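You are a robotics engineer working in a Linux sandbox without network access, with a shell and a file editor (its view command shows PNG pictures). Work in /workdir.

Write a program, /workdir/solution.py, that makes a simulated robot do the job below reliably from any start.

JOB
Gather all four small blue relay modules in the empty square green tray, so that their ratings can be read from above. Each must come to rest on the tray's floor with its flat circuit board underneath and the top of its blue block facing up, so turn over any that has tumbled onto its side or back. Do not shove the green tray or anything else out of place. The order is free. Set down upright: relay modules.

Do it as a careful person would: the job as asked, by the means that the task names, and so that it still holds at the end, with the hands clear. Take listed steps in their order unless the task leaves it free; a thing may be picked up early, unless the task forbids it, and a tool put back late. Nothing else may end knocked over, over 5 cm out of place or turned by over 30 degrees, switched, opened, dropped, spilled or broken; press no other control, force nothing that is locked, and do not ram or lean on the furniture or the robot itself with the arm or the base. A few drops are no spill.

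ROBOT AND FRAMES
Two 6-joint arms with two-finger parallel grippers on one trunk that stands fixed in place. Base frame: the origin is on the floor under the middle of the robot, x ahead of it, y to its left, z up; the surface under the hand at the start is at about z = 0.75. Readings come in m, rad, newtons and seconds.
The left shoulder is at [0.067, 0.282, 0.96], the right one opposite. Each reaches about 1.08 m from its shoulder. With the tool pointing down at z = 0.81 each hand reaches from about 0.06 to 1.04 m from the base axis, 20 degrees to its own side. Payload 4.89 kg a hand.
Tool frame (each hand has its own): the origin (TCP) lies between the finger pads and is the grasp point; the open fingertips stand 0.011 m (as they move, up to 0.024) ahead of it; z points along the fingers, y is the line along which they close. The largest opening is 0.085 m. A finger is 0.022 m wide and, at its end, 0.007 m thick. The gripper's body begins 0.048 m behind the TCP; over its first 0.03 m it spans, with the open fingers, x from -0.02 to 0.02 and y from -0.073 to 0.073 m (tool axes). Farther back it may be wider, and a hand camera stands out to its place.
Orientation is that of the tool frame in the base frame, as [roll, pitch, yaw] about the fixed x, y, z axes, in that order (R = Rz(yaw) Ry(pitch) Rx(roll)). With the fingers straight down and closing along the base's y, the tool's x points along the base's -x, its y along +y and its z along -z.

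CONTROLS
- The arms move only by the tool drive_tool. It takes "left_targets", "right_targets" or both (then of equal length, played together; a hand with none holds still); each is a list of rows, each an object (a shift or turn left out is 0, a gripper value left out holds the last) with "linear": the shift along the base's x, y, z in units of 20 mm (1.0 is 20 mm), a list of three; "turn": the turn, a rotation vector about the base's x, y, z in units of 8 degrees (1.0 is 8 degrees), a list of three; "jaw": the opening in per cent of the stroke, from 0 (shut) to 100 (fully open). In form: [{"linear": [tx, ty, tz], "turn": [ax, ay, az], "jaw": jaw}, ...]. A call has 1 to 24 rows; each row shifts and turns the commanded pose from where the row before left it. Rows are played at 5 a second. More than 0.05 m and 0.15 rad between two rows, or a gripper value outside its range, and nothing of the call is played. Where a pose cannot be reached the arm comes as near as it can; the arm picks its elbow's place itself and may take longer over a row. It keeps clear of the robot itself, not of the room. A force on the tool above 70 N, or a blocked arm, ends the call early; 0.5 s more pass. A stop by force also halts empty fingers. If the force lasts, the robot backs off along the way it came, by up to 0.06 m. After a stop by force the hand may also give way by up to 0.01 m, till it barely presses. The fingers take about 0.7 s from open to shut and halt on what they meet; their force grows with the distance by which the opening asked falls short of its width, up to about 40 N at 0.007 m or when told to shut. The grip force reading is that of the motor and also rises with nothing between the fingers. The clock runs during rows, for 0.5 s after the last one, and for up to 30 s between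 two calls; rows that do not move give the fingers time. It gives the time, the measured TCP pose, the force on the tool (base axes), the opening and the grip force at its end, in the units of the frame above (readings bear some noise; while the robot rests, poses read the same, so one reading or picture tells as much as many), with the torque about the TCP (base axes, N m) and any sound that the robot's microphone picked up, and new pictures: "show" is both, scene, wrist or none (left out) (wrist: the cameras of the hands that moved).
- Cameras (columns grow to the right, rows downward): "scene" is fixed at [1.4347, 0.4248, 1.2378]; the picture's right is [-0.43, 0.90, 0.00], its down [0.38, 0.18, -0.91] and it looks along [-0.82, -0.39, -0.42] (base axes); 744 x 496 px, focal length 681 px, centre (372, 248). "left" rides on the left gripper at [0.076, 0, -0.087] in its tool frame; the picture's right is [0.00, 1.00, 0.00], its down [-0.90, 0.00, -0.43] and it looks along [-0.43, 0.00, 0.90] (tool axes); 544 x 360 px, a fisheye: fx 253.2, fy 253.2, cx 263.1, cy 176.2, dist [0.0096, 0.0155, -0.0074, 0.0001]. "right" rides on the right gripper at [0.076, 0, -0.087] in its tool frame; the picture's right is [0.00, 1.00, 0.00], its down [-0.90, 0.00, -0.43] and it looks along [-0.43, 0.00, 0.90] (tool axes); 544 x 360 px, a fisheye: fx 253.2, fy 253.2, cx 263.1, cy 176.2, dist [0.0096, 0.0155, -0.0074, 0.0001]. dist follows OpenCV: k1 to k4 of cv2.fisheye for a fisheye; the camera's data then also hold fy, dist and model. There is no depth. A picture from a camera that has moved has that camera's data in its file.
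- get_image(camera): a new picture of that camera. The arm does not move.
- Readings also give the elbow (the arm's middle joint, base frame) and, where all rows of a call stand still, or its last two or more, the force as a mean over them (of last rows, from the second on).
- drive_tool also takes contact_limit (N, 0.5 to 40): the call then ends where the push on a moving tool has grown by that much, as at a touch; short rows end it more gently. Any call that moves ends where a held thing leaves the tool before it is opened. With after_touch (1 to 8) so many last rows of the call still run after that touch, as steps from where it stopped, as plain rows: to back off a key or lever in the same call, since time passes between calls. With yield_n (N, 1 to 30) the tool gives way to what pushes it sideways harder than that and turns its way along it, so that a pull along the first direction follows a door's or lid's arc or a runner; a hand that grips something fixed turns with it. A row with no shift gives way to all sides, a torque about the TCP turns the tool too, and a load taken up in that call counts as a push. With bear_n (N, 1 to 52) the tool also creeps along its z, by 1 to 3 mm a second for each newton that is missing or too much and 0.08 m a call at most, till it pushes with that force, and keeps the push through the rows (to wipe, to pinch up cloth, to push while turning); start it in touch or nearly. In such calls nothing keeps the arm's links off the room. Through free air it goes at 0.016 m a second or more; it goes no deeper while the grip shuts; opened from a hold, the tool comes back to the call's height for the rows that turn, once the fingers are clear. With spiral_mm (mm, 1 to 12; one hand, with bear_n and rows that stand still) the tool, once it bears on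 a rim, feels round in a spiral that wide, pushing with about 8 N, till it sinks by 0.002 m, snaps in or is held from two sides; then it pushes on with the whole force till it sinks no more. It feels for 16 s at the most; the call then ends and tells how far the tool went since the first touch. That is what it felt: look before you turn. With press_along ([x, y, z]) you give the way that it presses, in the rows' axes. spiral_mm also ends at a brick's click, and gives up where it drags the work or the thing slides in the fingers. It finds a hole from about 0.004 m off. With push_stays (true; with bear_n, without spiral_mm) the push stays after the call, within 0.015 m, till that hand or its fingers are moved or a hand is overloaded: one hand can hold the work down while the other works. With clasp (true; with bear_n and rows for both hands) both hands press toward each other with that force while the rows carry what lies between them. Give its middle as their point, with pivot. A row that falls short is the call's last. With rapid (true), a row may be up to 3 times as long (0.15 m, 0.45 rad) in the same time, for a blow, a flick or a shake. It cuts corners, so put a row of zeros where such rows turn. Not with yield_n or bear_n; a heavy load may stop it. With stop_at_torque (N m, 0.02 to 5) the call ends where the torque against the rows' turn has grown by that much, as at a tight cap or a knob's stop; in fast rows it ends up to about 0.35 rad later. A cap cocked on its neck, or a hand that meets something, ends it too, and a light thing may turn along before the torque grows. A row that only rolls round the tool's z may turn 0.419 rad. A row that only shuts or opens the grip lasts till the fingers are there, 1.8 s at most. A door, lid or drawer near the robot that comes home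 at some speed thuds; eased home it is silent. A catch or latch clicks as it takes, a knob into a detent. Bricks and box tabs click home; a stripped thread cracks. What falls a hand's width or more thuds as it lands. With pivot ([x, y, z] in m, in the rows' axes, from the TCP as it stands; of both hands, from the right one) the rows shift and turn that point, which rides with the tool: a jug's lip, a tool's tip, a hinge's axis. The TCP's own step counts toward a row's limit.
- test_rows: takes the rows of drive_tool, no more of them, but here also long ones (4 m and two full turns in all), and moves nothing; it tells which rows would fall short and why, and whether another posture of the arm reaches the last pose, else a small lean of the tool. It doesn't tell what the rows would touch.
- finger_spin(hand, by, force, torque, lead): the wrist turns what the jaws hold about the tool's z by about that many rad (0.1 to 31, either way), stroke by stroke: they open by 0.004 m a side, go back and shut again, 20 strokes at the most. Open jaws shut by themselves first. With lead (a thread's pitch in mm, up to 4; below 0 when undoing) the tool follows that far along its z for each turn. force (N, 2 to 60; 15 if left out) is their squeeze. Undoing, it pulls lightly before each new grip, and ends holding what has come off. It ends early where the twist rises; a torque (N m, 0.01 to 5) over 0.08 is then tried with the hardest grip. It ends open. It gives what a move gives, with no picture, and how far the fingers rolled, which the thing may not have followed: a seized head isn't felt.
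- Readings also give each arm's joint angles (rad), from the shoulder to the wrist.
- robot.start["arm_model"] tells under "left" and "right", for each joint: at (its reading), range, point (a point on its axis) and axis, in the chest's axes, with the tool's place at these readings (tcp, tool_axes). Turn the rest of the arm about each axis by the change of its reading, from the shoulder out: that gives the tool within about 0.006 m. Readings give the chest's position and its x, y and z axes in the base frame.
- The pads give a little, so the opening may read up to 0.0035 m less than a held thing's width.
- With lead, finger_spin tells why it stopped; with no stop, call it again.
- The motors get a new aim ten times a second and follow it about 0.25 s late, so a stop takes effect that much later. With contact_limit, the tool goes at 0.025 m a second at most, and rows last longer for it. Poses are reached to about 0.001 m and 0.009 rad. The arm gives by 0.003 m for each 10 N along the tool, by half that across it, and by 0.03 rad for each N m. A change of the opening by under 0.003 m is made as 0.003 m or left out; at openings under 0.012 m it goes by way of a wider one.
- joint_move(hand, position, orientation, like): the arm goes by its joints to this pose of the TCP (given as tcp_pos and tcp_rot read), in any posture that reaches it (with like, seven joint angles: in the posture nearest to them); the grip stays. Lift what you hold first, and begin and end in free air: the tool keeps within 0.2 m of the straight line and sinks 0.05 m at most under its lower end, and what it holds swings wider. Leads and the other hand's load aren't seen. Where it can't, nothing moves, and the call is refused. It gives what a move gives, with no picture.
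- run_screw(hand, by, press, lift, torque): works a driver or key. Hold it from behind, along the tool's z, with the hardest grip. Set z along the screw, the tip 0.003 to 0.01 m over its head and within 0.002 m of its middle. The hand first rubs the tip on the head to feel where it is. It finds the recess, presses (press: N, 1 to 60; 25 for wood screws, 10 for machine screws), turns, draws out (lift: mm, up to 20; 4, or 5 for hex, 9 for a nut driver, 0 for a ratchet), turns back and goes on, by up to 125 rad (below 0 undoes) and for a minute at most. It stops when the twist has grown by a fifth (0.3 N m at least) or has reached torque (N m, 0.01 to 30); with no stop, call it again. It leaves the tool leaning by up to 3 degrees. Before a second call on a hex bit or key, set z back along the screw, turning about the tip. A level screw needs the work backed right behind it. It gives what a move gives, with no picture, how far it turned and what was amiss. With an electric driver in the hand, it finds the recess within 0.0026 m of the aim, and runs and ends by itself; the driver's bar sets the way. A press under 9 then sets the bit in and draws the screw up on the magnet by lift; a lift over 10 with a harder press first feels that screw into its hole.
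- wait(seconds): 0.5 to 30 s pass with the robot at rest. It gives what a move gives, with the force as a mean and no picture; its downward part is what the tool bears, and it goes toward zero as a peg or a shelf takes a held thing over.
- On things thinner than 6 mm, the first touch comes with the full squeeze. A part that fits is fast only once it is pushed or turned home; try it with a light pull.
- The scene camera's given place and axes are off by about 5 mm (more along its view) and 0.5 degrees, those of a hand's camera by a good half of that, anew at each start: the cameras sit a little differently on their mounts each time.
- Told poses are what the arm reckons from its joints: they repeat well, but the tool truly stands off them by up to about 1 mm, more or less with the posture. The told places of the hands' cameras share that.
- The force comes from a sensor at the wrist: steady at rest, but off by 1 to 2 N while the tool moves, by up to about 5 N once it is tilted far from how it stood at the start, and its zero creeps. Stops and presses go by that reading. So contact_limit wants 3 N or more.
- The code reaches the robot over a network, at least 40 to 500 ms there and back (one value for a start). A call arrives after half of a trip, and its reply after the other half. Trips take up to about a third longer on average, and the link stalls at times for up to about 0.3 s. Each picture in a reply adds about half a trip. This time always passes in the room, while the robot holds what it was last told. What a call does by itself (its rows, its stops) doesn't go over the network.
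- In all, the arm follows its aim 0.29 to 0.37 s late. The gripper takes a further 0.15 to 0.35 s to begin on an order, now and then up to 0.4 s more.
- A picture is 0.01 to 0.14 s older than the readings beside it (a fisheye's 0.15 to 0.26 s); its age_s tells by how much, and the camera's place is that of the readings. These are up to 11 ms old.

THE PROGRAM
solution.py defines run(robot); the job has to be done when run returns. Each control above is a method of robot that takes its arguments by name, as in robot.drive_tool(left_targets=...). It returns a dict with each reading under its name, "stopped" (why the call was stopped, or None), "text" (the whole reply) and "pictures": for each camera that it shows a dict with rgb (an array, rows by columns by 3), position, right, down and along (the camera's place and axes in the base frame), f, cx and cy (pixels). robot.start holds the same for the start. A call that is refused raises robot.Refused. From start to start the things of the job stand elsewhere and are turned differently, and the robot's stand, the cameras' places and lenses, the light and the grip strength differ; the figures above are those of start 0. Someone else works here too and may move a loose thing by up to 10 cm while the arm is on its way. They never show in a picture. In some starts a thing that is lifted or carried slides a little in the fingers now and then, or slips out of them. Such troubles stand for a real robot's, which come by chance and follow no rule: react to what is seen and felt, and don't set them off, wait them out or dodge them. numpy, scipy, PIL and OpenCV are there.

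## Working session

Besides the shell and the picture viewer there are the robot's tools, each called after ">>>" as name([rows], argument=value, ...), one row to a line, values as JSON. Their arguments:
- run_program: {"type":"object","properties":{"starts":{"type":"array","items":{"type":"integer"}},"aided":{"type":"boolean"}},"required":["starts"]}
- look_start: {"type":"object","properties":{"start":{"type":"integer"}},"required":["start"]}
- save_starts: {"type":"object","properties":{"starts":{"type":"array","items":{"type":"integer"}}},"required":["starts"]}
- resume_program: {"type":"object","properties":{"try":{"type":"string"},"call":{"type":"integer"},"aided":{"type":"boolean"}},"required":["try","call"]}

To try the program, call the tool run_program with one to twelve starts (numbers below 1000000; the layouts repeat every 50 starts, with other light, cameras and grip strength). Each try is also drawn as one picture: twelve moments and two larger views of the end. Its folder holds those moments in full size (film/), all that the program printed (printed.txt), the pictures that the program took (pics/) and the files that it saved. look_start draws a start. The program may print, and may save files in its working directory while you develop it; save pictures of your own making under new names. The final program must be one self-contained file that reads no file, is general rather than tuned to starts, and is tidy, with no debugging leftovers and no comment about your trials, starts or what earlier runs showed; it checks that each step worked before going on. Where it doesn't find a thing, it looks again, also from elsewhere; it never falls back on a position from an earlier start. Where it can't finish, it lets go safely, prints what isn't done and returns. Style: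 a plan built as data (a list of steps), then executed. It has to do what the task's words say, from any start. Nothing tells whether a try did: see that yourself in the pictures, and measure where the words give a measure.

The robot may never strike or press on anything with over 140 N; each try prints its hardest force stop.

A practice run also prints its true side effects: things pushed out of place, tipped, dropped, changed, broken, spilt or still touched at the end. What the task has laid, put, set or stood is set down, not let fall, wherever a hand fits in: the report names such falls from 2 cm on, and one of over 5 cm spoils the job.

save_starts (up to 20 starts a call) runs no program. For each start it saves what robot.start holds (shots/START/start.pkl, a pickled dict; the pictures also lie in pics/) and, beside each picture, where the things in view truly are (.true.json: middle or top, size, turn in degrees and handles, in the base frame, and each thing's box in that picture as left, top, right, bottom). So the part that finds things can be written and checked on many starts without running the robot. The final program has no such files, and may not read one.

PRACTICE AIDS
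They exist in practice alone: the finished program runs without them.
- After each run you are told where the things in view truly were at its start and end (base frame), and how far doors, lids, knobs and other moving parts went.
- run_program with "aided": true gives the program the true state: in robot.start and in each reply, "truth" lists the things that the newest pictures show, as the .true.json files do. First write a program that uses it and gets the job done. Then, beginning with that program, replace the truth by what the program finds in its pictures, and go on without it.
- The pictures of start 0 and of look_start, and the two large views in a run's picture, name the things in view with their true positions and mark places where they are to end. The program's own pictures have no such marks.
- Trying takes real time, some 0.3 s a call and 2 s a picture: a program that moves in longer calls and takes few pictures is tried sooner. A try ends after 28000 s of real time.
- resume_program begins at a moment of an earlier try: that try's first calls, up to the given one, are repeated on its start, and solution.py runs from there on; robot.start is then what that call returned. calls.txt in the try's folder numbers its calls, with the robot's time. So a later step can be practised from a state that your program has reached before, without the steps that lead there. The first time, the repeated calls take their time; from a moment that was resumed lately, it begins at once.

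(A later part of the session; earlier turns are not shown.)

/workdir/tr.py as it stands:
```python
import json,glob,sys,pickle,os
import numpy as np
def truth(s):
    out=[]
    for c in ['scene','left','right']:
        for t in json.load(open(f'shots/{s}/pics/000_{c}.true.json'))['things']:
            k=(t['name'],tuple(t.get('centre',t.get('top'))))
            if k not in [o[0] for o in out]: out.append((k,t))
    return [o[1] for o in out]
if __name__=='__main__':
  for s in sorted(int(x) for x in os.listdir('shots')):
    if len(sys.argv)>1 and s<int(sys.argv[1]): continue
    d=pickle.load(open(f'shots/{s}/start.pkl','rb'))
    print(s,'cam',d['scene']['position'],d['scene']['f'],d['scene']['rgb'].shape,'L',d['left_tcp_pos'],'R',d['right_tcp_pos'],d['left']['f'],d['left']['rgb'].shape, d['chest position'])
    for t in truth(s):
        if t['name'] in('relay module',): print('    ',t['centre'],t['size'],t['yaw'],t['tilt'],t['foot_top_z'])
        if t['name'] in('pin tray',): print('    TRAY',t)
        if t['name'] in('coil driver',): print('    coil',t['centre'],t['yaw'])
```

View /workdir/pics/m0.png

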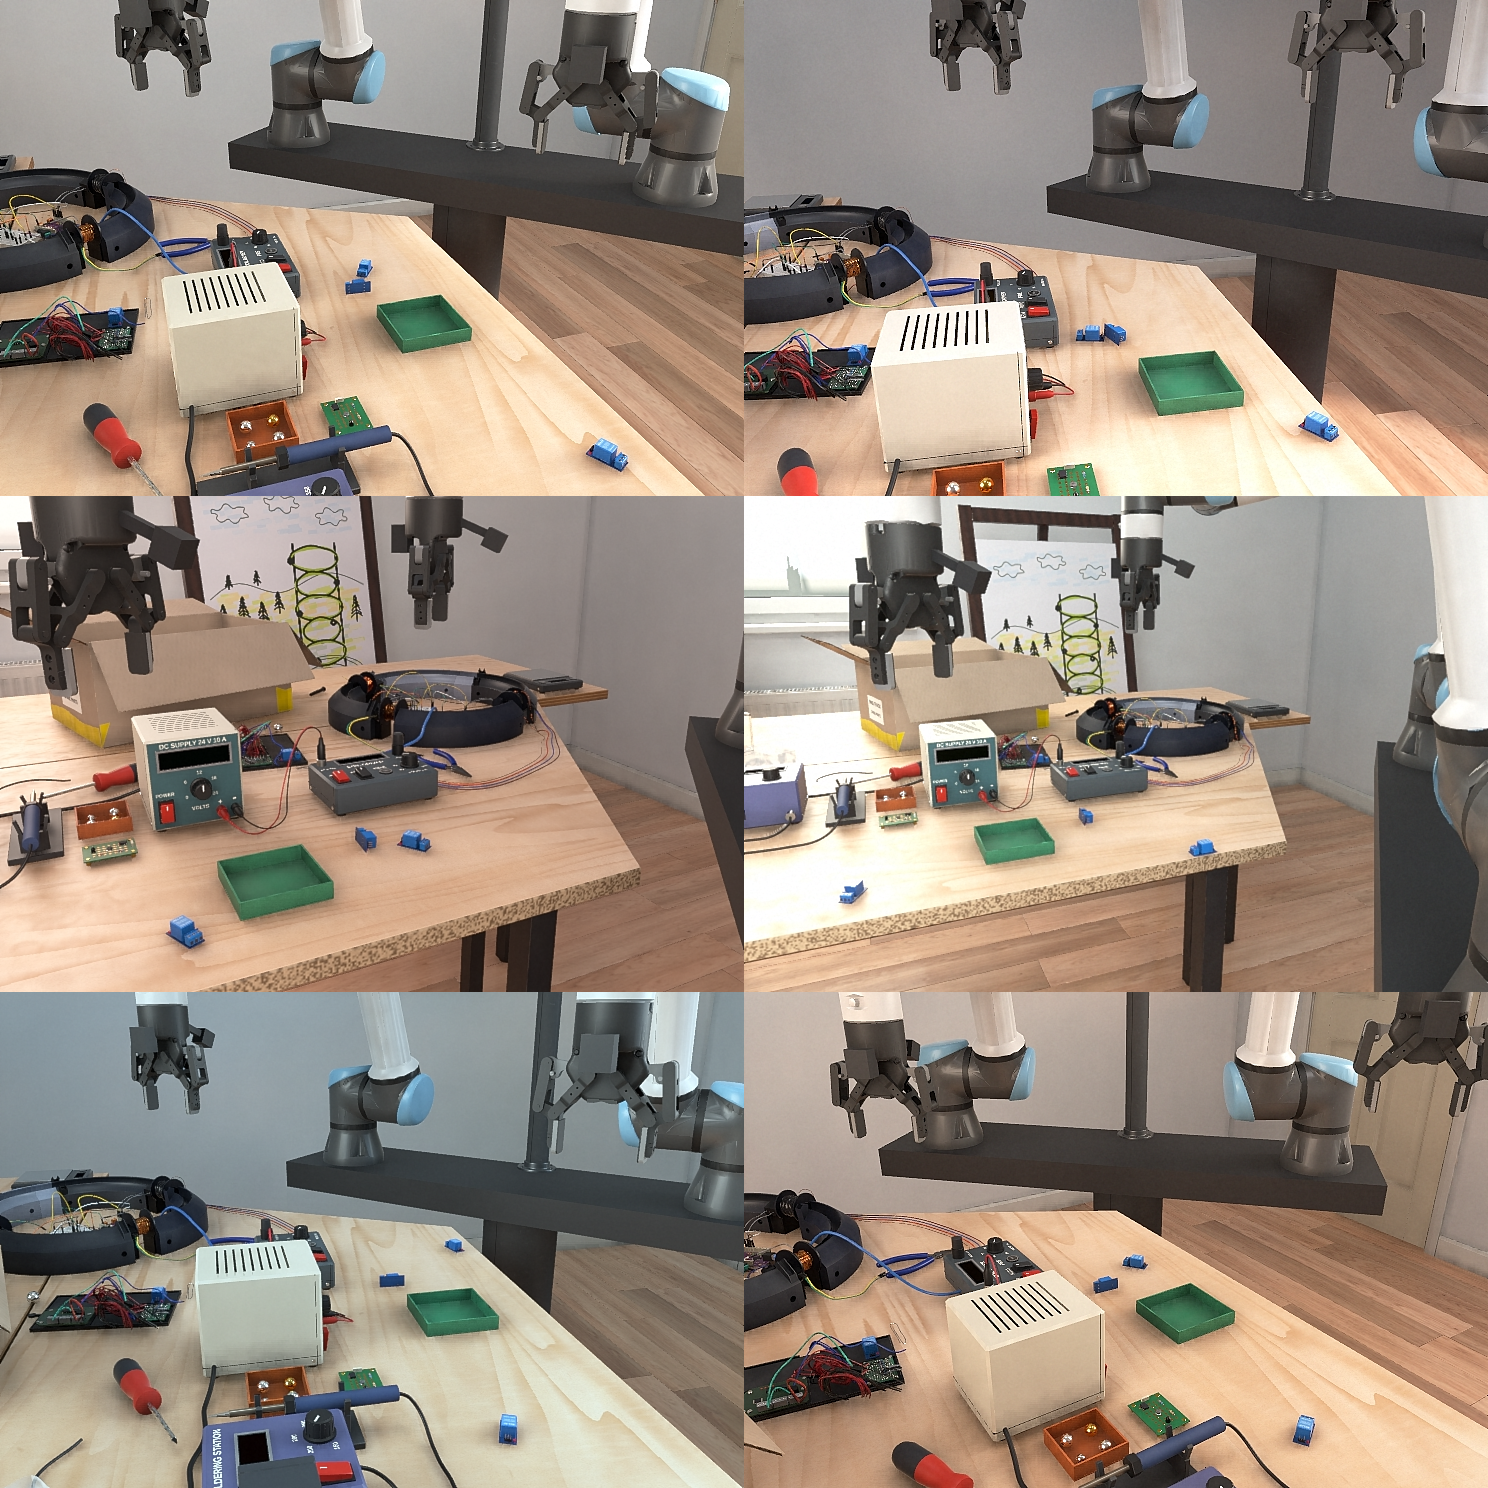

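View /workdir/pics/m6.png

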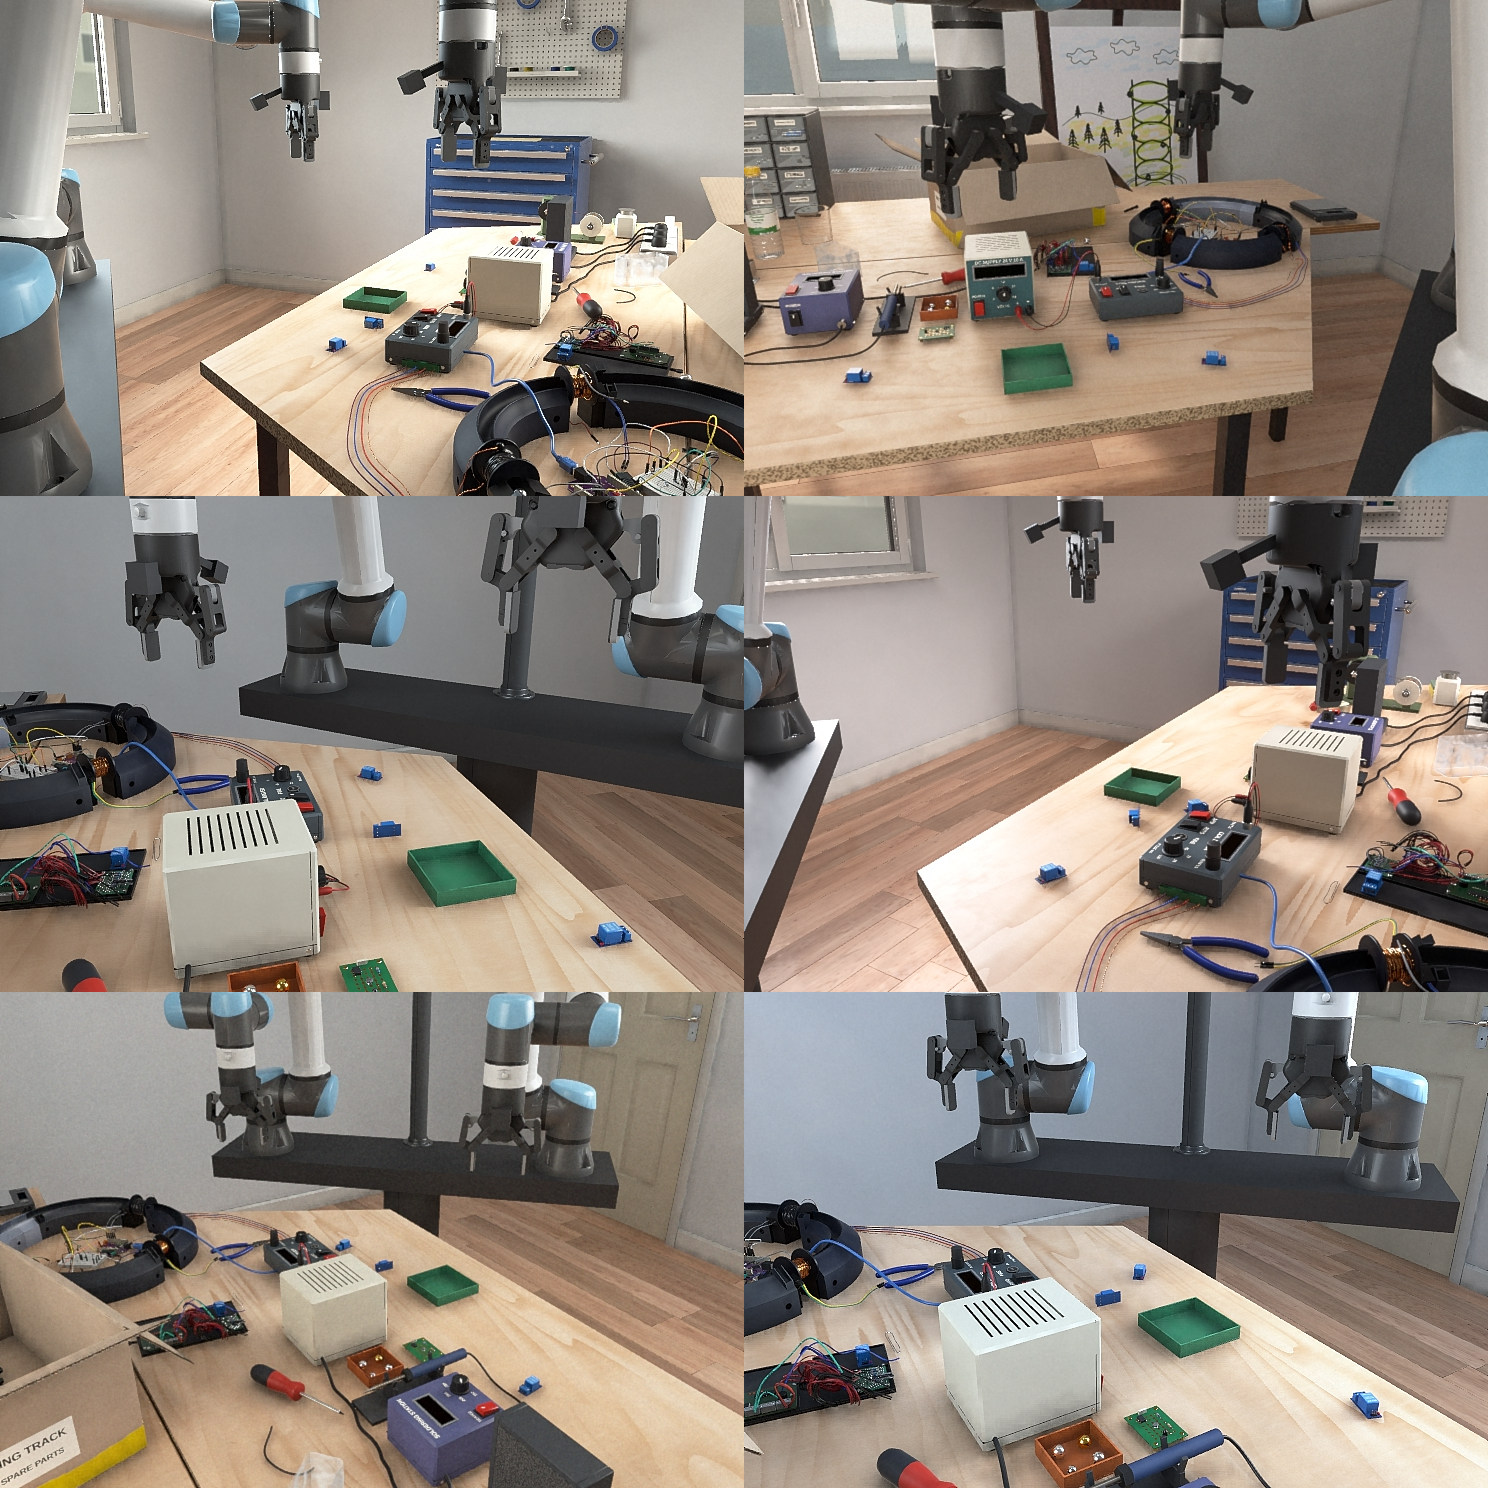

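```bash
cd /workdir; sed -i "s/d=pickle.load(open(f'shots\/{s}\/start.pkl','rb'))/d=pickle.load(open(f'shots\/{s}\/start.pkl','rb')); d.update(d['pictures'])/" tr.py; python3 tr.py
```

```text
0 cam [1.4347 0.4248 1.2378] 681.4 (496, 744, 3) L [0.6376, 0.3164, 1.0247] R [0.6801, -0.2541, 1.0513] 253.2 (360, 544, 3) [0.0, 0.0002, 0.9599]
     [0.841, -0.247, 0.762] [0.017, 0.039, 0.018] -51.0 0 [0.753, 0.771]
    TRAY {'name': 'pin tray', 'top': [0.665, 0.142, 0.752], 'size': [0.094, 0.094], 'yaw': -135.0}
     [0.606, 0.011, 0.758] [0.017, 0.039, 0.018] -139.0 94 [0.749, 0.768]
     [0.824, 0.411, 0.759] [0.017, 0.039, 0.018] 163.0 0 [0.75, 0.768]
     [0.545, -0.006, 0.759] [0.017, 0.039, 0.018] 100.0 0 [0.75, 0.768]
    coil [0.654, -0.145, 0.781] -135.0
1 cam [1.3199 0.4107 1.1595] 660.3 (496, 744, 3) L [0.5197, 0.21, 1.0838] R [0.6615, -0.2512, 1.0851] 253.2 (360, 544, 3) [-0.0001, -0.0, 0.9601]
     [0.877, -0.283, 0.762] [0.017, 0.039, 0.018] -51.0 0 [0.753, 0.771]
    TRAY {'name': 'pin tray', 'top': [0.7, 0.106, 0.752], 'size': [0.094, 0.094], 'yaw': -135.0}
     [0.64, -0.038, 0.758] [0.017, 0.039, 0.018] 155.0 94 [0.749, 0.768]
     [0.702, 0.264, 0.759] [0.017, 0.039, 0.018] 167.0 0 [0.75, 0.768]
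     [0.661, -0.067, 0.759] [0.017, 0.039, 0.018] 31.0 0 [0.75, 0.768]
    coil [0.689, -0.18, 0.781] -135.0
2 cam [0.3099 0.7363 1.1098] 661.6 (496, 744, 3) L [0.7088, 0.3033, 1.0079] R [0.5425, -0.1406, 1.01] 253.2 (360, 544, 3) [0.0001, 0.0, 0.9601]
     [0.806, -0.212, 0.762] [0.017, 0.039, 0.018] -51.0 0 [0.753, 0.771]
    TRAY {'name': 'pin tray', 'top': [0.629, 0.177, 0.752], 'size': [0.094, 0.094], 'yaw': -135.0}
     [0.571, 0.046, 0.758] [0.017, 0.039, 0.018] -139.0 94 [0.749, 0.768]
     [0.663, 0.291, 0.759] [0.017, 0.039, 0.018] -111.0 0 [0.75, 0.768]
     [0.513, 0.033, 0.759] [0.017, 0.039, 0.018] -101.0 0 [0.75, 0.768]
    coil [0.619, -0.11, 0.781] -135.0
    TRAY {'name': 'pin tray', 'centre': [0.629, 0.177, 0.76], 'size': [0.1, 0.1, 0.02], 'yaw': -135.0, 'tilt': 0, 'foot_top_z': [0.75, 0.77], 'box': [217, 348, 334, 425]}
3 cam [0.2068 0.8428 1.127 ] 596.7 (496, 744, 3) L [0.6519, 0.3362, 1.0366] R [0.5931, -0.2032, 1.0577] 253.2 (360, 544, 3) [-0.0001, 0.0002, 0.9602]
     [0.841, -0.248, 0.762] [0.017, 0.039, 0.018] -51.0 0 [0.753, 0.771]
    TRAY {'name': 'pin tray', 'top': [0.665, 0.141, 0.752], 'size': [0.094, 0.094], 'yaw': -135.0}
     [0.606, 0.011, 0.758] [0.017, 0.039, 0.018] -139.0 94 [0.749, 0.768]
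     [0.767, 0.35, 0.759] [0.017, 0.039, 0.018] -164.0 0 [0.75, 0.768]
     [0.396, 0.055, 0.759] [0.017, 0.039, 0.018] 135.0 0 [0.75, 0.768]
    coil [0.654, -0.145, 0.781] -135.0
4 cam [1.4611 0.5057 1.1583] 681.4 (496, 744, 3) L [0.6999, 0.3272, 1.0149] R [0.6934, -0.3471, 1.0134] 253.2 (360, 544, 3) [0.0001, -0.0002, 0.9601]
     [0.841, -0.248, 0.762] [0.017, 0.039, 0.018] -51.0 0 [0.753, 0.771]
    TRAY {'name': 'pin tray', 'top': [0.665, 0.141, 0.752], 'size': [0.094, 0.094], 'yaw': -135.0}
     [0.606, 0.011, 0.758] [0.017, 0.039, 0.018] -139.0 94 [0.749, 0.768]
     [0.882, 0.31, 0.759] [0.017, 0.039, 0.018] -70.0 0 [0.75, 0.768]
     [0.407, 0.023, 0.759] [0.017, 0.039, 0.018] -31.0 0 [0.75, 0.768]
5 cam [1.4791 0.2877 1.2442] 663.7 (496, 744, 3) L [0.6433, 0.4678, 1.0659] R [0.6583, -0.2168, 0.9951] 253.2 (360, 544, 3) [0.0001, -0.0, 0.96]
     [0.841, -0.177, 0.762] [0.017, 0.039, 0.018] -51.0 0 [0.753, 0.771]
    TRAY {'name': 'pin tray', 'top': [0.665, 0.212, 0.752], 'size': [0.094, 0.094], 'yaw': -135.0}
     [0.606, 0.081, 0.758] [0.017, 0.039, 0.018] -139.0 94 [0.749, 0.768]
     [0.88, 0.369, 0.759] [0.017, 0.039, 0.018] -103.0 0 [0.75, 0.768]
     [0.52, 0.113, 0.759] [0.017, 0.039, 0.018] -9.0 0 [0.75, 0.768]
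    coil [0.654, -0.074, 0.781] -135.0
6 cam [ 0.1758 -1.1016  1.1671] 681.4 (496, 744, 3) L [0.5293, 0.1857, 1.0577] R [0.6346, -0.269, 1.0863] 253.2 (360, 544, 3) [-0.0, 0.0, 0.96]
     [0.841, -0.247, 0.762] [0.017, 0.039, 0.018] -51.0 0 [0.753, 0.771]
    TRAY {'name': 'pin tray', 'top': [0.665, 0.142, 0.752], 'size': [0.094, 0.094], 'yaw': -135.0}
     [0.606, 0.011, 0.758] [0.017, 0.039, 0.018] -139.0 94 [0.749, 0.768]
     [0.89, 0.352, 0.759] [0.017, 0.039, 0.018] 134.0 0 [0.75, 0.768]
     [0.511, -0.067, 0.759] [0.017, 0.039, 0.018] 125.0 0 [0.75, 0.768]
    TRAY {'name': 'pin tray', 'centre': [0.665, 0.142, 0.76], 'size': [0.1, 0.1, 0.02], 'yaw': -135.0, 'tilt': 0, 'foot_top_z': [0.75, 0.77], 'box': [343, 286, 407, 314]}
    coil [0.654, -0.145, 0.781] -135.0
7 cam [0.113  0.694  1.2279] 575.4 (496, 744, 3) L [0.6027, 0.2175, 1.0548] R [0.5467, -0.2745, 1.0493] 253.2 (360, 544, 3) [0.0, -0.0001, 0.9601]
     [0.806, -0.283, 0.762] [0.017, 0.039, 0.018] -51.0 0 [0.753, 0.771]
    TRAY {'name': 'pin tray', 'top': [0.629, 0.106, 0.752], 'size': [0.094, 0.094], 'yaw': -135.0}
     [0.571, -0.025, 0.758] [0.017, 0.039, 0.018] -139.0 94 [0.749, 0.768]
     [0.843, 0.264, 0.759] [0.017, 0.039, 0.018] -57.0 0 [0.75, 0.768]
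     [0.407, -0.066, 0.759] [0.017, 0.039, 0.018] -67.0 0 [0.75, 0.768]
    coil [0.619, -0.18, 0.781] -135.0
    TRAY {'name': 'pin tray', 'centre': [0.629, 0.106, 0.76], 'size': [0.1, 0.1, 0.02], 'yaw': -135.0, 'tilt': 0, 'foot_top_z': [0.75, 0.77], 'box': [257, 343, 329, 395]}
8 cam [1.2458 0.3761 1.1734] 647.8 (496, 744, 3) L [0.6612, 0.2468, 1.0793] R [0.647, -0.2374, 0.9964] 253.2 (360, 544, 3) [-0.0002, 0.0001, 0.9602]
     [0.77, -0.248, 0.762] [0.017, 0.039, 0.018] -51.0 0 [0.753, 0.771]
    TRAY {'name': 'pin tray', 'top': [0.594, 0.141, 0.752], 'size': [0.094, 0.094], 'yaw': -135.0}
     [0.536, 0.011, 0.758] [0.017, 0.039, 0.018] -139.0 94 [0.749, 0.768]
     [0.631, 0.326, 0.759] [0.017, 0.039, 0.018] -137.0 0 [0.75, 0.768]
     [0.372, -0.105, 0.759] [0.017, 0.039, 0.018] -180.0 0 [0.75, 0.768]
    coil [0.583, -0.145, 0.781] -135.0
9 cam [ 0.3715 -0.8777  1.1796] 645.6 (496, 744, 3) L [0.6272, 0.2315, 1.077] R [0.686, -0.3802, 1.0525] 253.2 (360, 544, 3) [0.0001, -0.0001, 0.96]
     [0.876, -0.283, 0.762] [0.017, 0.039, 0.018] -51.0 0 [0.753, 0.771]
    TRAY {'name': 'pin tray', 'top': [0.7, 0.106, 0.752], 'size': [0.094, 0.094], 'yaw': -135.0}
     [0.649, -0.009, 0.758] [0.017, 0.039, 0.018] 161.0 94 [0.749, 0.768]
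     [0.757, 0.002, 0.759] [0.017, 0.039, 0.018] 95.0 0 [0.75, 0.768]
     [0.493, -0.142, 0.759] [0.017, 0.039, 0.018] 109.0 0 [0.75, 0.768]
10 cam [1.8732 0.3012 1.4116] 681.4 (496, 744, 3) L [0.6486, 0.2628, 0.9937] R [0.5666, -0.2749, 0.9892] 253.2 (360, 544, 3) [-0.0001, 0.0001, 0.9601]
     [0.876, -0.212, 0.762] [0.017, 0.039, 0.018] -51.0 0 [0.753, 0.771]
    TRAY {'name': 'pin tray', 'top': [0.7, 0.177, 0.752], 'size': [0.094, 0.094], 'yaw': -135.0}
     [0.642, 0.046, 0.758] [0.017, 0.039, 0.018] -139.0 94 [0.749, 0.768]
     [0.984, 0.349, 0.759] [0.017, 0.039, 0.018] 52.0 0 [0.75, 0.768]
     [0.565, -0.059, 0.759] [0.017, 0.039, 0.018] 57.0 0 [0.75, 0.768]
    TRAY {'name': 'pin tray', 'centre': [0.7, 0.177, 0.76], 'size': [0.1, 0.1, 0.02], 'yaw': -135.0, 'tilt': 0, 'foot_top_z': [0.75, 0.77], 'box': [407, 272, 479, 315]}
11 cam [1.5136 0.2014 1.226 ] 679.7 (496, 744, 3) L [0.5777, 0.2415, 1.0102] R [0.6122, -0.2221, 1.0316] 253.2 (360, 544, 3) [0.0001, -0.0001, 0.9601]
     [0.877, -0.283, 0.762] [0.017, 0.039, 0.018] -51.0 0 [0.753, 0.771]
    TRAY {'name': 'pin tray', 'top': [0.7, 0.106, 0.752], 'size': [0.094, 0.094], 'yaw': -135.0}
     [0.642, -0.025, 0.758] [0.017, 0.039, 0.018] -139.0 94 [0.749, 0.768]
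     [0.824, 0.329, 0.759] [0.017, 0.039, 0.018] -65.0 0 [0.75, 0.768]
     [0.538, 0.004, 0.759] [0.017, 0.039, 0.018] -86.0 0 [0.75, 0.768]
    coil [0.689, -0.18, 0.781] -135.0
    TRAY {'name': 'pin tray', 'centre': [0.7, 0.106, 0.76], 'size': [0.1, 0.1, 0.02], 'yaw': -135.0, 'tilt': 0, 'foot_top_z': [0.75, 0.77], 'box': [394, 305, 497, 367]}
12 cam [0.1434 1.0267 1.2383] 681.4 (496, 744, 3) L [0.6304, 0.2708, 0.9841] R [0.5458, -0.2726, 1.0223] 253.2 (360, 544, 3) [0.0001, -0.0001, 0.96]
     [0.841, -0.248, 0.762] [0.017, 0.039, 0.018] -51.0 0 [0.753, 0.771]
    TRAY {'name': 'pin tray', 'top': [0.665, 0.141, 0.752], 'size': [0.094, 0.094], 'yaw': -135.0}
     [0.606, 0.011, 0.758] [0.017, 0.039, 0.018] -139.0 94 [0.749, 0.768]
     [0.733, 0.31, 0.759] [0.017, 0.039, 0.018] 43.0 0 [0.75, 0.768]
     [0.504, -0.076, 0.759] [0.017, 0.039, 0.018] 164.0 0 [0.75, 0.768]
    TRAY {'name': 'pin tray', 'centre': [0.665, 0.141, 0.76], 'size': [0.1, 0.1, 0.02], 'yaw': -135.0, 'tilt': 0, 'foot_top_z': [0.75, 0.77], 'box': [248, 327, 324, 372]}
    coil [0.654, -0.145, 0.781] -135.0
13 cam [ 0.2641 -0.8046  1.2203] 621.6 (496, 744, 3) L [0.5566, 0.2259, 1.077] R [0.5339, -0.1706, 1.0827] 253.2 (360, 544, 3) [-0.0, -0.0001, 0.96]
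     [0.806, -0.212, 0.762] [0.017, 0.039, 0.018] -51.0 0 [0.753, 0.771]
    TRAY {'name': 'pin tray', 'top': [0.629, 0.177, 0.752], 'size': [0.094, 0.094], 'yaw': -135.0}
     [0.571, 0.046, 0.758] [0.017, 0.039, 0.018] -139.0 94 [0.749, 0.768]
     [0.707, 0.413, 0.759] [0.017, 0.039, 0.018] 146.0 0 [0.75, 0.768]
     [0.397, -0.118, 0.759] [0.017, 0.039, 0.018] 11.0 0 [0.75, 0.768]
    coil [0.619, -0.11, 0.781] -135.0
    TRAY {'name': 'pin tray', 'centre': [0.629, 0.177, 0.76], 'size': [0.1, 0.1, 0.02], 'yaw': -135.0, 'tilt': 0, 'foot_top_z': [0.75, 0.77], 'box': [366, 269, 438, 309]}
14 cam [ 1.2074 -0.9014  1.2791] 483.2 (496, 744, 3) L [0.6089, 0.1777, 1.0187] R [0.385, -0.6232, 1.0394] 253.2 (360, 544, 3) [0.0, 0.0001, 0.96]
     [0.876, -0.283, 0.762] [0.017, 0.039, 0.018] -51.0 0 [0.753, 0.771]
    TRAY {'name': 'pin tray', 'top': [0.7, 0.106, 0.752], 'size': [0.094, 0.094], 'yaw': -135.0}
     [0.642, -0.025, 0.758] [0.017, 0.039, 0.018] -139.0 94 [0.749, 0.768]
     [1.045, 0.324, 0.759] [0.017, 0.039, 0.018] -101.0 0 [0.75, 0.768]
     [0.381, -0.097, 0.759] [0.017, 0.039, 0.018] -63.0 0 [0.75, 0.768]
    TRAY {'name': 'pin tray', 'centre': [0.7, 0.106, 0.76], 'size': [0.1, 0.1, 0.02], 'yaw': -135.0, 'tilt': 0, 'foot_top_z': [0.75, 0.77], 'box': [445, 248, 492, 273]}
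15 cam [0.3289 0.7962 1.2453] 634.8 (496, 744, 3) L [0.5277, 0.1884, 1.0588] R [0.3901, -0.617, 0.991] 253.2 (360, 544, 3) [-0.0, -0.0, 0.9599]
     [0.806, -0.212, 0.762] [0.017, 0.039, 0.018] -51.0 0 [0.753, 0.771]
    TRAY {'name': 'pin tray', 'top': [0.629, 0.177, 0.752], 'size': [0.094, 0.094], 'yaw': -135.0}
     [0.571, 0.046, 0.758] [0.017, 0.039, 0.018] -139.0 94 [0.749, 0.768]
     [0.779, 0.114, 0.759] [0.017, 0.039, 0.018] -38.0 0 [0.75, 0.768]
     [0.309, -0.025, 0.759] [0.017, 0.039, 0.018] -19.0 0 [0.75, 0.768]
    TRAY {'name': 'pin tray', 'centre': [0.629, 0.177, 0.76], 'size': [0.1, 0.1, 0.02], 'yaw': -135.0, 'tilt': 0, 'foot_top_z': [0.75, 0.77], 'box': [156, 352, 266, 433]}
16 cam [0.0505 0.688  1.3076] 681.4 (496, 744, 3) L [0.6749, 0.2948, 1.0112] R [0.4057, -0.5961, 0.9925] 253.2 (360, 544, 3) [-0.0, -0.0, 0.9601]
     [0.806, -0.212, 0.762] [0.017, 0.039, 0.018] -51.0 0 [0.753, 0.771]
    TRAY {'name': 'pin tray', 'top': [0.629, 0.177, 0.752], 'size': [0.094, 0.094], 'yaw': -135.0}
     [0.571, 0.046, 0.758] [0.017, 0.039, 0.018] -139.0 94 [0.749, 0.768]
     [0.626, 0.059, 0.759] [0.017, 0.039, 0.018] 33.0 0 [0.75, 0.768]
     [0.544, 0.214, 0.759] [0.017, 0.039, 0.018] 112.0 0 [0.75, 0.768]
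    TRAY {'name': 'pin tray', 'centre': [0.629, 0.177, 0.76], 'size': [0.1, 0.1, 0.02], 'yaw': -135.0, 'tilt': 0, 'foot_top_z': [0.75, 0.77], 'box': [227, 350, 307, 412]}
17 cam [0.5298 0.8159 1.0964] 653.6 (496, 744, 3) L [0.5522, 0.3341, 1.0791] R [0.5481, -0.256, 1.0486] 253.2 (360, 544, 3) [-0.0, 0.0001, 0.96]
     [0.876, -0.212, 0.762] [0.017, 0.039, 0.018] -51.0 0 [0.753, 0.771]
    TRAY {'name': 'pin tray', 'top': [0.7, 0.177, 0.752], 'size': [0.094, 0.094], 'yaw': -135.0}
     [0.642, 0.046, 0.758] [0.017, 0.039, 0.018] -139.0 94 [0.749, 0.768]
     [0.779, 0.326, 0.759] [0.017, 0.039, 0.018] 168.0 0 [0.75, 0.768]
     [0.685, 0.015, 0.759] [0.017, 0.039, 0.018] 56.0 0 [0.75, 0.768]
18 cam [ 0.0165 -0.6842  1.0901] 681.4 (496, 744, 3) L [0.511, 0.2303, 1.0234] R [0.6258, -0.2311, 1.0542] 253.2 (360, 544, 3) [0.0001, -0.0001, 0.96]
     [0.841, -0.247, 0.762] [0.017, 0.039, 0.018] -51.0 0 [0.753, 0.771]
    TRAY {'name': 'pin tray', 'top': [0.665, 0.142, 0.752], 'size': [0.094, 0.094], 'yaw': -135.0}
     [0.606, 0.011, 0.758] [0.017, 0.039, 0.018] -139.0 94 [0.749, 0.768]
     [0.846, 0.228, 0.759] [0.017, 0.039, 0.018] 118.0 0 [0.75, 0.768]
     [0.417, -0.035, 0.759] [0.017, 0.039, 0.018] -100.0 0 [0.75, 0.768]
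    coil [0.654, -0.145, 0.781] -135.0
    TRAY {'name': 'pin tray', 'centre': [0.665, 0.142, 0.76], 'size': [0.1, 0.1, 0.02], 'yaw': -135.0, 'tilt': 0, 'foot_top_z': [0.75, 0.77], 'box': [272, 300, 341, 332]}
19 cam [ 1.093  -0.9068  1.1723] 681.4 (496, 744, 3) L [0.6761, 0.2247, 1.0007] R [0.5708, -0.2005, 1.0648] 253.2 (360, 544, 3) [-0.0001, 0.0, 0.9601]
     [0.876, -0.283, 0.762] [0.017, 0.039, 0.018] -51.0 0 [0.753, 0.771]
    TRAY {'name': 'pin tray', 'top': [0.7, 0.106, 0.752], 'size': [0.094, 0.094], 'yaw': -135.0}
     [0.642, -0.025, 0.758] [0.017, 0.039, 0.018] -139.0 94 [0.749, 0.768]
     [1.006, 0.31, 0.759] [0.017, 0.039, 0.018] -118.0 0 [0.75, 0.768]
     [0.426, -0.111, 0.759] [0.017, 0.039, 0.018] 86.0 0 [0.75, 0.768]
    TRAY {'name': 'pin tray', 'centre': [0.7, 0.106, 0.76], 'size': [0.1, 0.1, 0.02], 'yaw': -135.0, 'tilt': 0, 'foot_top_z': [0.75, 0.77], 'box': [388, 256, 465, 294]}
    coil [0.689, -0.18, 0.781] -135.0
```

```bash
mkdir -p /workdir/dev; cd /workdir; cat > dev/xlib.py <<'E'
import numpy as np, pickle, time
from scipy.spatial.transform import Rotation as Rot
def Rz(a): return Rot.from_euler('z',a).as_matrix()
def Rax(ax,a): return Rot.from_rotvec(np.array(ax,float)/np.linalg.norm(ax)*a).as_matrix()
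DOWN=np.diag([-1.,1,-1])
rad=np.radians
class X:
    def __init__(s,robot):
        s.r=robot; s.last=robot.start; s.log=[]; s.truth=robot.start.get('truth')
    def pose(s,h):
        return np.array(s.last[h+'_tcp_pos']),Rot.from_euler('xyz',s.last[h+'_tcp_rot']).as_matrix()
    def move(s,h,p=None,R=None,jaw=None,step=0.045,**kw):
        p0,R0=s.pose(h)
        p=p0 if p is None else np.array(p,float); R=R0 if R is None else R
        d=p-p0; w=Rot.from_matrix(R@R0.T).as_rotvec()
        n=int(max(1,np.ceil(np.linalg.norm(d)/step),np.ceil(np.linalg.norm(w)/0.14)))
        row={'linear':list(d/n/0.02),'turn':list(w/n/rad(8))}
        if jaw is not None: row['jaw']=float(np.clip(jaw/0.085*100,0,100))
        while n>0:
            k=min(n,24); n-=k
            s.last=s.r.drive_tool(**{h+'_targets':[row]*k},**kw)
            if s.last['stopped']: print('STOP',s.last['stopped']); break
        p1,R1=s.pose(h)
        e=np.linalg.norm(p1-p); ea=np.degrees(Rot.from_matrix(R@R1.T).magnitude())
        print(f"t={s.last['time_s']:.1f} {h} at {p1.round(4)} err {((p1-p)*1000).round(1)} {ea:.2f}deg F {s.last[h+'_contact_force']} w {s.last[h+'_gripper_width']} gf {s.last[h+'_gripper_force']}")
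        return s.last
    def jaw(s,h,w):
        s.last=s.r.drive_tool(**{h+'_targets':[{'jaw':float(np.clip(w/0.085*100,0,100))}]})
        print(f"t={s.last['time_s']:.1f} jaw {w} -> w {s.last[h+'_gripper_width']} gf {s.last[h+'_gripper_force']} F {s.last[h+'_contact_force']}",s.last['stopped'])
        return s.last[h+'_gripper_width']
    def look(s,c,tag=''):
        r=s.r.get_image(camera=c); r=dict(r); r['tag']=tag; r['cam']=c; r['last']={k:v for k,v in s.last.items() if k not in('pictures','truth')}
        s.log.append(r); 
        if 'truth' in r: s.truth=r['truth']
        return r
    def save(s,name='log.pkl'): pickle.dump(s.log,open(name,'wb'))
    def view(s,h,target,yaw,dist,tilt=0.,**kw):
        # camera axis through target
        R=Rz(yaw)@DOWN@Rax([0,1,0],tilt)
        cam=np.array(target)-dist*R@np.array([-0.43,0,0.903])
        return s.move(h,cam-R@np.array([0.076,0,-0.087]),R,**kw)
E
cat > dev/e1.py <<'E'
def run(robot):
    x=X(robot)
    print(robot.start.get('truth'))
    print([a for a in dir(robot) if not a.startswith('_')])
    C=[0.824,0.411,0.759];B=[0.606,0.011,0.758];A=[0.841,-0.247,0.762]
    try:
        for yaw in (0,60,120,-60,-120):
            x.view('left',C,rad(yaw),0.145)
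            r=x.look('left','C')
        print({k:v for k,v in r.items() if k not in ('pictures','last')})
        print(x.last['text'])
        x.look('scene','grip')
        x.view('left',C,rad(-60),0.16,jaw=0.025)
        x.look('scene','grip');x.look('left','C')
        x.view('left',C,rad(0),0.16,jaw=0.025)
        x.look('scene','grip')
        x.view('left',[0.665,0.142,0.76],0,0.25,jaw=0.085); x.look('left','T')
        x.view('left',B,0,0.25); x.look('left','B')
        for yaw in (0,60,120,-60,-120):
            x.view('left',B,rad(yaw),0.155)
            r=x.look('left','B')
        x.move('left',[0.6,0.35,1.0],DOWN)
        x.view('right',A,0,0.3); x.look('right','A')
        for yaw in (0,60,120,-60,-120):
            x.view('right',A,rad(yaw),0.19)
            r=x.look('right','A')
    finally:
        x.save()
E
cat dev/xlib.py dev/e1.py > solution.py
```

```text
(no output)
```

>>> run_program(starts=[0], aided=true)

```text
start 0: the program ran to its end; ended at 49 s after 43 calls; force stops 0; side effects: none; picture: runs/002_start0/film.png
truly, at the start (base frame, m): relay module middle [0.841, -0.247, 0.762], turned -51.0 degrees; pin tray top [0.665, 0.142, 0.752], turned -135.0 degrees; relay module middle [0.606, 0.011, 0.758], turned -139.0 degrees; relay module middle [0.824, 0.411, 0.759], turned 163.0 degrees; relay module middle [0.545, -0.006, 0.759], turned 100.0 degrees; fuse carrier middle [0.637, -0.213, 0.813], turned -135.0 degrees; driver power plug middle [0.726, -0.126, 0.817], turned -135.0 degrees; pulse dial middle [0.604, -0.165, 0.805], turned to -60.0 degrees (shut -120.0, open 120.0); usb cable middle [0.661, -0.354, 0.782]; fire button middle [0.628, -0.129, 0.797], slid to -0.0 (shut 0.0, open 0.002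); auto switch middle [0.652, -0.104, 0.8], turned to 8.0 degrees (shut 8.0, open -8.0); coil driver middle [0.654, -0.145, 0.781], turned -135.0 degrees; sensor wire middle [0.732, -0.357, 0.773]; sensor wire middle [0.729, -0.359, 0.773]; arm switch middle [0.677, -0.08, 0.8], turned to 8.0 degrees (shut 8.0, open -8.0); pliers handle middle [0.607, -0.303, 0.755], turned to 0.0 degrees (shut 0.0, open 30.0)
truly, at the end (base frame, m): relay module middle [0.841, -0.247, 0.762], turned -51.0 degrees; pin tray top [0.665, 0.142, 0.752], turned -135.0 degrees; relay module middle [0.606, 0.011, 0.758], turned -139.0 degrees; relay module middle [0.824, 0.411, 0.759], turned 163.0 degrees; relay module middle [0.545, -0.006, 0.759], turned 100.0 degrees; paper clip middle [0.791, -0.237, 0.75], turned -135.0 degrees; relay tray middle [0.917, -0.271, 0.78], turned -52.0 degrees; driver power plug middle [0.726, -0.126, 0.817], turned -135.0 degrees; sensor wire middle [0.732, -0.357, 0.773]; sensor wire middle [0.729, -0.359, 0.773]; large steel ball middle [0.942, -0.399, 0.759], turned -135.0 degrees; fuse carrier middle [0.637, -0.213, 0.813], turned -135.0 degrees; usb cable middle [0.661, -0.354, 0.782]; power lead middle [0.748, -0.057, 0.788]; coil driver middle [0.654, -0.145, 0.781], turned -135.0 degrees; power lead middle [0.754, -0.049, 0.786]
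truly, parts that move: pulse dial turns from -120 (shut) to 120 (open) degrees: -60 at the start, -60 to -60 on the way, -60 at the end; fire button slides from 0 (shut) to 2 (open) mm: -0 at the start, -0 to -0 on the way, -0 at the end; auto switch turns from 8 (shut) to -8 (open) degrees: 8 at the start, 8 to 8 on the way, 8 at the end; arm switch turns from 8 (shut) to -8 (open) degrees: 8 at the start, 8 to 8 on the way, 8 at the end; pliers handle turns from 0 (shut) to 30 (open) degrees: 0 at the start, 0 to 0 on the way, 0 at the end; soldering station power switch turns from 8 (shut) to -8 (open) degrees: 8 at the start, 8 to 8 on the way, 8 at the end; volts dial turns from -120 (shut) to 120 (open) degrees: 0 at the start, 0 to 0 on the way, 0 at the end; supply power switch turns from 8 (shut) to -8 (open) degrees: 8 at the start, 8 to 8 on the way, 8 at the end
]], 'top_z': 0.798}], 'tag': 'C', 'cam': 'left'}
time_s: 14.4
left_tcp_pos: [0.8176, 0.3997, 0.8027]
left_tcp_rot: [3.14, 0.003, 1.049]
left_contact_force: [0.5, 0.3, 0.0]
left_moment: [-0.04, 0.06, 0.0]
left_gripper_width: 0.0853
left_gripper_force: 0.0
left_joint angles: [-0.152, 0.822, 0.0, 1.299, 2.121, 1.567, -2.244]
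left_elbow: [0.3691, 0.46, 1.2489]
right_tcp_pos: [0.6802, -0.2541, 1.0512]
right_tcp_rot: [-3.142, 0.0, -3.141]
right_contact_force: [-1.2, -0.1, -0.2]
right_moment: [0.02, -0.16, -0.01]
right_gripper_width: 0.0853
right_gripper_force: 0.1
right_joint angles: [0.051, 0.34, 0.0, 1.403, 1.744, 1.571, 0.051]
right_elbow: [0.201, -0.4058, 1.3611]
left joints allow a turn about the tool's z of: [0.698, -5.236]
chest position: [0.0, 0.0002, 0.9599]
chest axes: [[1.0, 0.0, 0.0], [0.0, 1.0, 0.0], [0.0, 0.0, 1.0]]
t=16.8 left at [0.8273 0.4046 0.8162] err [-0.3 -0.2 -0.3] 0.20deg F [0.1, 0.4, -0.7] w 0.0248 gf 0.0
t=19.2 left at [0.8322 0.4114 0.8163] err [ 1.   0.4 -0.2] 0.24deg F [-0.1, 0.4, 0.2] w 0.0248 gf 0.0
t=22.4 left at [0.6345 0.1417 0.8983] err [ 1.  -0.3 -0.5] 0.15deg F [0.1, 0.1, 0.6] w 0.0853 gf 0.0
t=24.1 left at [0.5737 0.0112 0.897 ] err [-0.8  0.2  0.2] 0.45deg F [-0.5, 0.9, 0.3] w 0.0853 gf 0.0
t=26.2 left at [0.615  0.0099 0.8109] err [-0.3 -1.1 -0.1] 0.40deg F [0.5, 0.1, 0.3] w 0.0853 gf 0.1
t=28.6 left at [0.611  0.0181 0.8114] err [ 0.3 -1.   0.4] 0.30deg F [-0.1, 0.8, -0.3] w 0.0853 gf 0.1
t=30.9 left at [0.6015 0.0196 0.8096] err [ 0.2  0.5 -1.4] 0.17deg F [0.4, 0.1, -0.2] w 0.0853 gf 0.1
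t=32.6 left at [0.6044 0.0186 0.81  ] err [-6.3 15.7 -1. ] 149.39deg F [0.1, 0.5, -0.2] w 0.0853 gf 0.1
t=33.6 left at [0.6039 0.0195 0.81  ] err [ 2.6 16.6 -1. ] 89.51deg F [0.2, 0.3, -0.1] w 0.0853 gf 0.0
t=38.1 left at [0.5999 0.35   1.0005] err [-0.1  0.   0.5] 0.17deg F [-0.5, 0.6, -0.2] w 0.0853 gf 0.1
t=39.5 right at [ 0.7876 -0.2463  0.9461] err [-0.4  0.7  0.2] 0.15deg F [-0.6, -0.7, 1.0] w 0.0853 gf 0.1
t=40.9 right at [ 0.836  -0.2473  0.847 ] err [ 0.7 -0.3  0.4] 0.09deg F [-0.4, 0.1, 0.8] w 0.0853 gf 0.1
t=43.2 right at [ 0.8383 -0.2524  0.8457] err [ 0.2 -0.5 -0.9] 0.35deg F [-0.8, 0.0, 0.1] w 0.0853 gf 0.1
t=45.5 right at [ 0.8438 -0.2518  0.8467] err [-0.   0.1  0.1] 0.43deg F [-1.0, -0.5, 0.4] w 0.0853 gf 0.0
t=47.9 right at [ 0.8422 -0.2477  0.8469] err [ 4.  -5.6  0.3] 121.66deg F [-0.9, -0.7, 0.3] w 0.0853 gf 0.1
t=48.8 right at [ 0.842 -0.247  0.847] err [-1.8 -4.9  0.4] 61.78deg F [-0.5, -1.3, -0.1] w 0.0853 gf 0.0
```

```bash
cd /workdir; ls runs/002_start0 runs/002_start0/pics; head -c 3000 runs/002_start0/printed.txt | tail -c 1500; grep -n "^t=" runs/002_start0/printed.txt | head; sed -n 2p runs/002_start0/printed.txt; head -20 runs/002_start0/calls.txt; python3 -c "
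import pickle,numpy as np
from PIL import Image
L=pickle.load(open('runs/002_start0/log.pkl','rb'))
print(L[0].keys(), L[0]['text'])
for tag in 'CBA':
    ims=[r['pictures'][r['cam']]['rgb'] for r in L if r['tag']==tag]
    M=Image.new('RGB',(1560,1040))
    for i,im in enumerate(ims[:6]):
        M.paste(Image.fromarray(im).crop((263-52,176-52,263+52,176+52)).resize((520,520),Image.BICUBIC),(520*(i%3),520*(i//3)))
    M.save(f'pics/c{tag}.png')
"
```

```text
runs/002_start0:
calls.txt
film
film.png
log.pkl
pics
printed.txt
solution.py

runs/002_start0/pics:
000_left.json
000_left.png
000_right.json
000_right.png
000_scene.json
000_scene.png
002_left.json
002_left.png
004_left.json
004_left.png
007_left.json
007_left.png
010_left.json
010_left.png
012_left.json
012_left.png
013_scene.json
013_scene.png
015_scene.json
015_scene.png
016_left.json
016_left.png
018_scene.json
018_scene.png
020_left.json
020_left.png
022_left.json
022_left.png
025_left.json
025_left.png
027_left.json
027_left.png
029_left.json
029_left.png
032_left.json
032_left.png
034_left.json
034_left.png
038_right.json
038_right.png
040_right.json
040_right.png
043_right.json
043_right.png
045_right.json
045_right.png
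047_right.json
047_right.png
050_right.json
050_right.png
.0, -1.0], 'now': -0.0, 'shut_open': [0.0, 0.002]}, {'name': 'auto switch', 'centre': [0.652, -0.104, 0.8], 'handles': [[0.658, -0.109, 0.805]], 'moves': 'turns', 'axis': [-0.71, -0.71, 0.0], 'pivot': [0.653, -0.104, 0.798], 'now': 8.0, 'shut_open': [8.0, -8.0]}, {'name': 'coil driver', 'centre': [0.654, -0.145, 0.781], 'size': [0.16, 0.11, 0.062], 'yaw': -135.0, 'tilt': 0, 'foot_top_z': [0.75, 0.812]}, {'name': 'sensor wire', 'centre': [0.732, -0.357, 0.773], 'corners': [[0.746, -0.411, 0.798], [0.777, -0.353, 0.787], [0.65, -0.345, 0.751], [0.65, -0.345, 0.751]], 'top_z': 0.798}, {'name': 'sensor wire', 'centre': [0.729, -0.359, 0.773], 'corners': [[0.742, -0.411, 0.798], [0.773, -0.354, 0.787], [0.647, -0.35, 0.752], [0.647, -0.35, 0.752]], 'top_z': 0.798}, {'name': 'arm switch', 'centre': [0.677, -0.08, 0.8], 'handles': [[0.682, -0.085, 0.805]], 'moves': 'turns', 'axis': [-0.71, -0.71, 0.0], 'pivot': [0.677, -0.08, 0.798], 'now': 8.0, 'shut_open': [8.0, -8.0]}, {'name': 'pliers handle', 'centre': [0.607, -0.303, 0.755], 'moves': 'turns', 'axis': [0.0, 0.0, 1.0], 'pivot': [0.563, -0.287, 0.755], 'now': 0.0, 'shut_open': [0.0, 30.0]}]
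['Refused', 'start']
t=2.0 left at [0.8378 0.4108 0.8036] err [ 0.2 -0.2  0.7] 0.20deg F [0.8, 0.1, 0.5] w 0.0853 gf 0.0
t=4.4 left at [0.8306 0.4226 0.8023] err [-0.2 -0.2 -0.6] 0.14deg F [0.5, 0.3, 0.0] w 0.0853 gf 0.0
t=6.7 left at [0.8177 0.4222 0.8033] err [ 0.5 -0.6  0.4] 0.22deg F [0.9, 0.5, 0.2] w 0.0853 gf 0.0
t=12.1 left at [0.8306 03:t=2.0 left at [0.8378 0.4108 0.8036] err [ 0.2 -0.2  0.7] 0.20deg F [0.8, 0.1, 0.5] w 0.0853 gf 0.0
4:t=4.4 left at [0.8306 0.4226 0.8023] err [-0.2 -0.2 -0.6] 0.14deg F [0.5, 0.3, 0.0] w 0.0853 gf 0.0
5:t=6.7 left at [0.8177 0.4222 0.8033] err [ 0.5 -0.6  0.4] 0.22deg F [0.9, 0.5, 0.2] w 0.0853 gf 0.0
6:t=12.1 left at [0.8306 0.3995 0.8033] err [-0.2  0.3  0.4] 0.15deg F [0.2, 0.7, -0.1] w 0.0853 gf 0.0
7:t=14.4 left at [0.8176 0.3997 0.8027] err [ 0.4  0.5 -0.2] 0.22deg F [0.5, 0.3, 0.0] w 0.0853 gf 0.0
29:t=16.8 left at [0.8273 0.4046 0.8162] err [-0.3 -0.2 -0.3] 0.20deg F [0.1, 0.4, -0.7] w 0.0248 gf 0.0
30:t=19.2 left at [0.8322 0.4114 0.8163] err [ 1.   0.4 -0.2] 0.24deg F [-0.1, 0.4, 0.2] w 0.0248 gf 0.0
31:t=22.4 left at [0.6345 0.1417 0.8983] err [ 1.  -0.3 -0.5] 0.15deg F [0.1, 0.1, 0.6] w 0.0853 gf 0.0
32:t=24.1 left at [0.5737 0.0112 0.897 ] err [-0.8  0.2  0.2] 0.45deg F [-0.5, 0.9, 0.3] w 0.0853 gf 0.0
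33:t=26.2 left at [0.615  0.0099 0.8109] err [-0.3 -1.1 -0.1] 0.40deg F [0.5, 0.1, 0.3] w 0.0853 gf 0.1
['Refused', 'start']
1 2.0 s drive_tool
2 2.1 s get_image
3 4.4 s drive_tool
4 4.4 s get_image
5 6.7 s drive_tool
6 6.8 s get_image
7 12.1 s drive_tool
8 12.1 s get_image
9 14.4 s drive_tool
10 14.4 s get_image
11 14.5 s get_image
12 16.8 s drive_tool
13 16.9 s get_image
14 16.9 s get_image
15 19.2 s drive_tool
16 19.3 s get_image
17 22.4 s drive_tool
18 22.5 s get_image
19 24.1 s drive_tool
20 24.1 s get_image
dict_keys(['stopped', 'text', 'taken', 'truth', 'pictures', 'tag', 'cam', 'last']) taken
```

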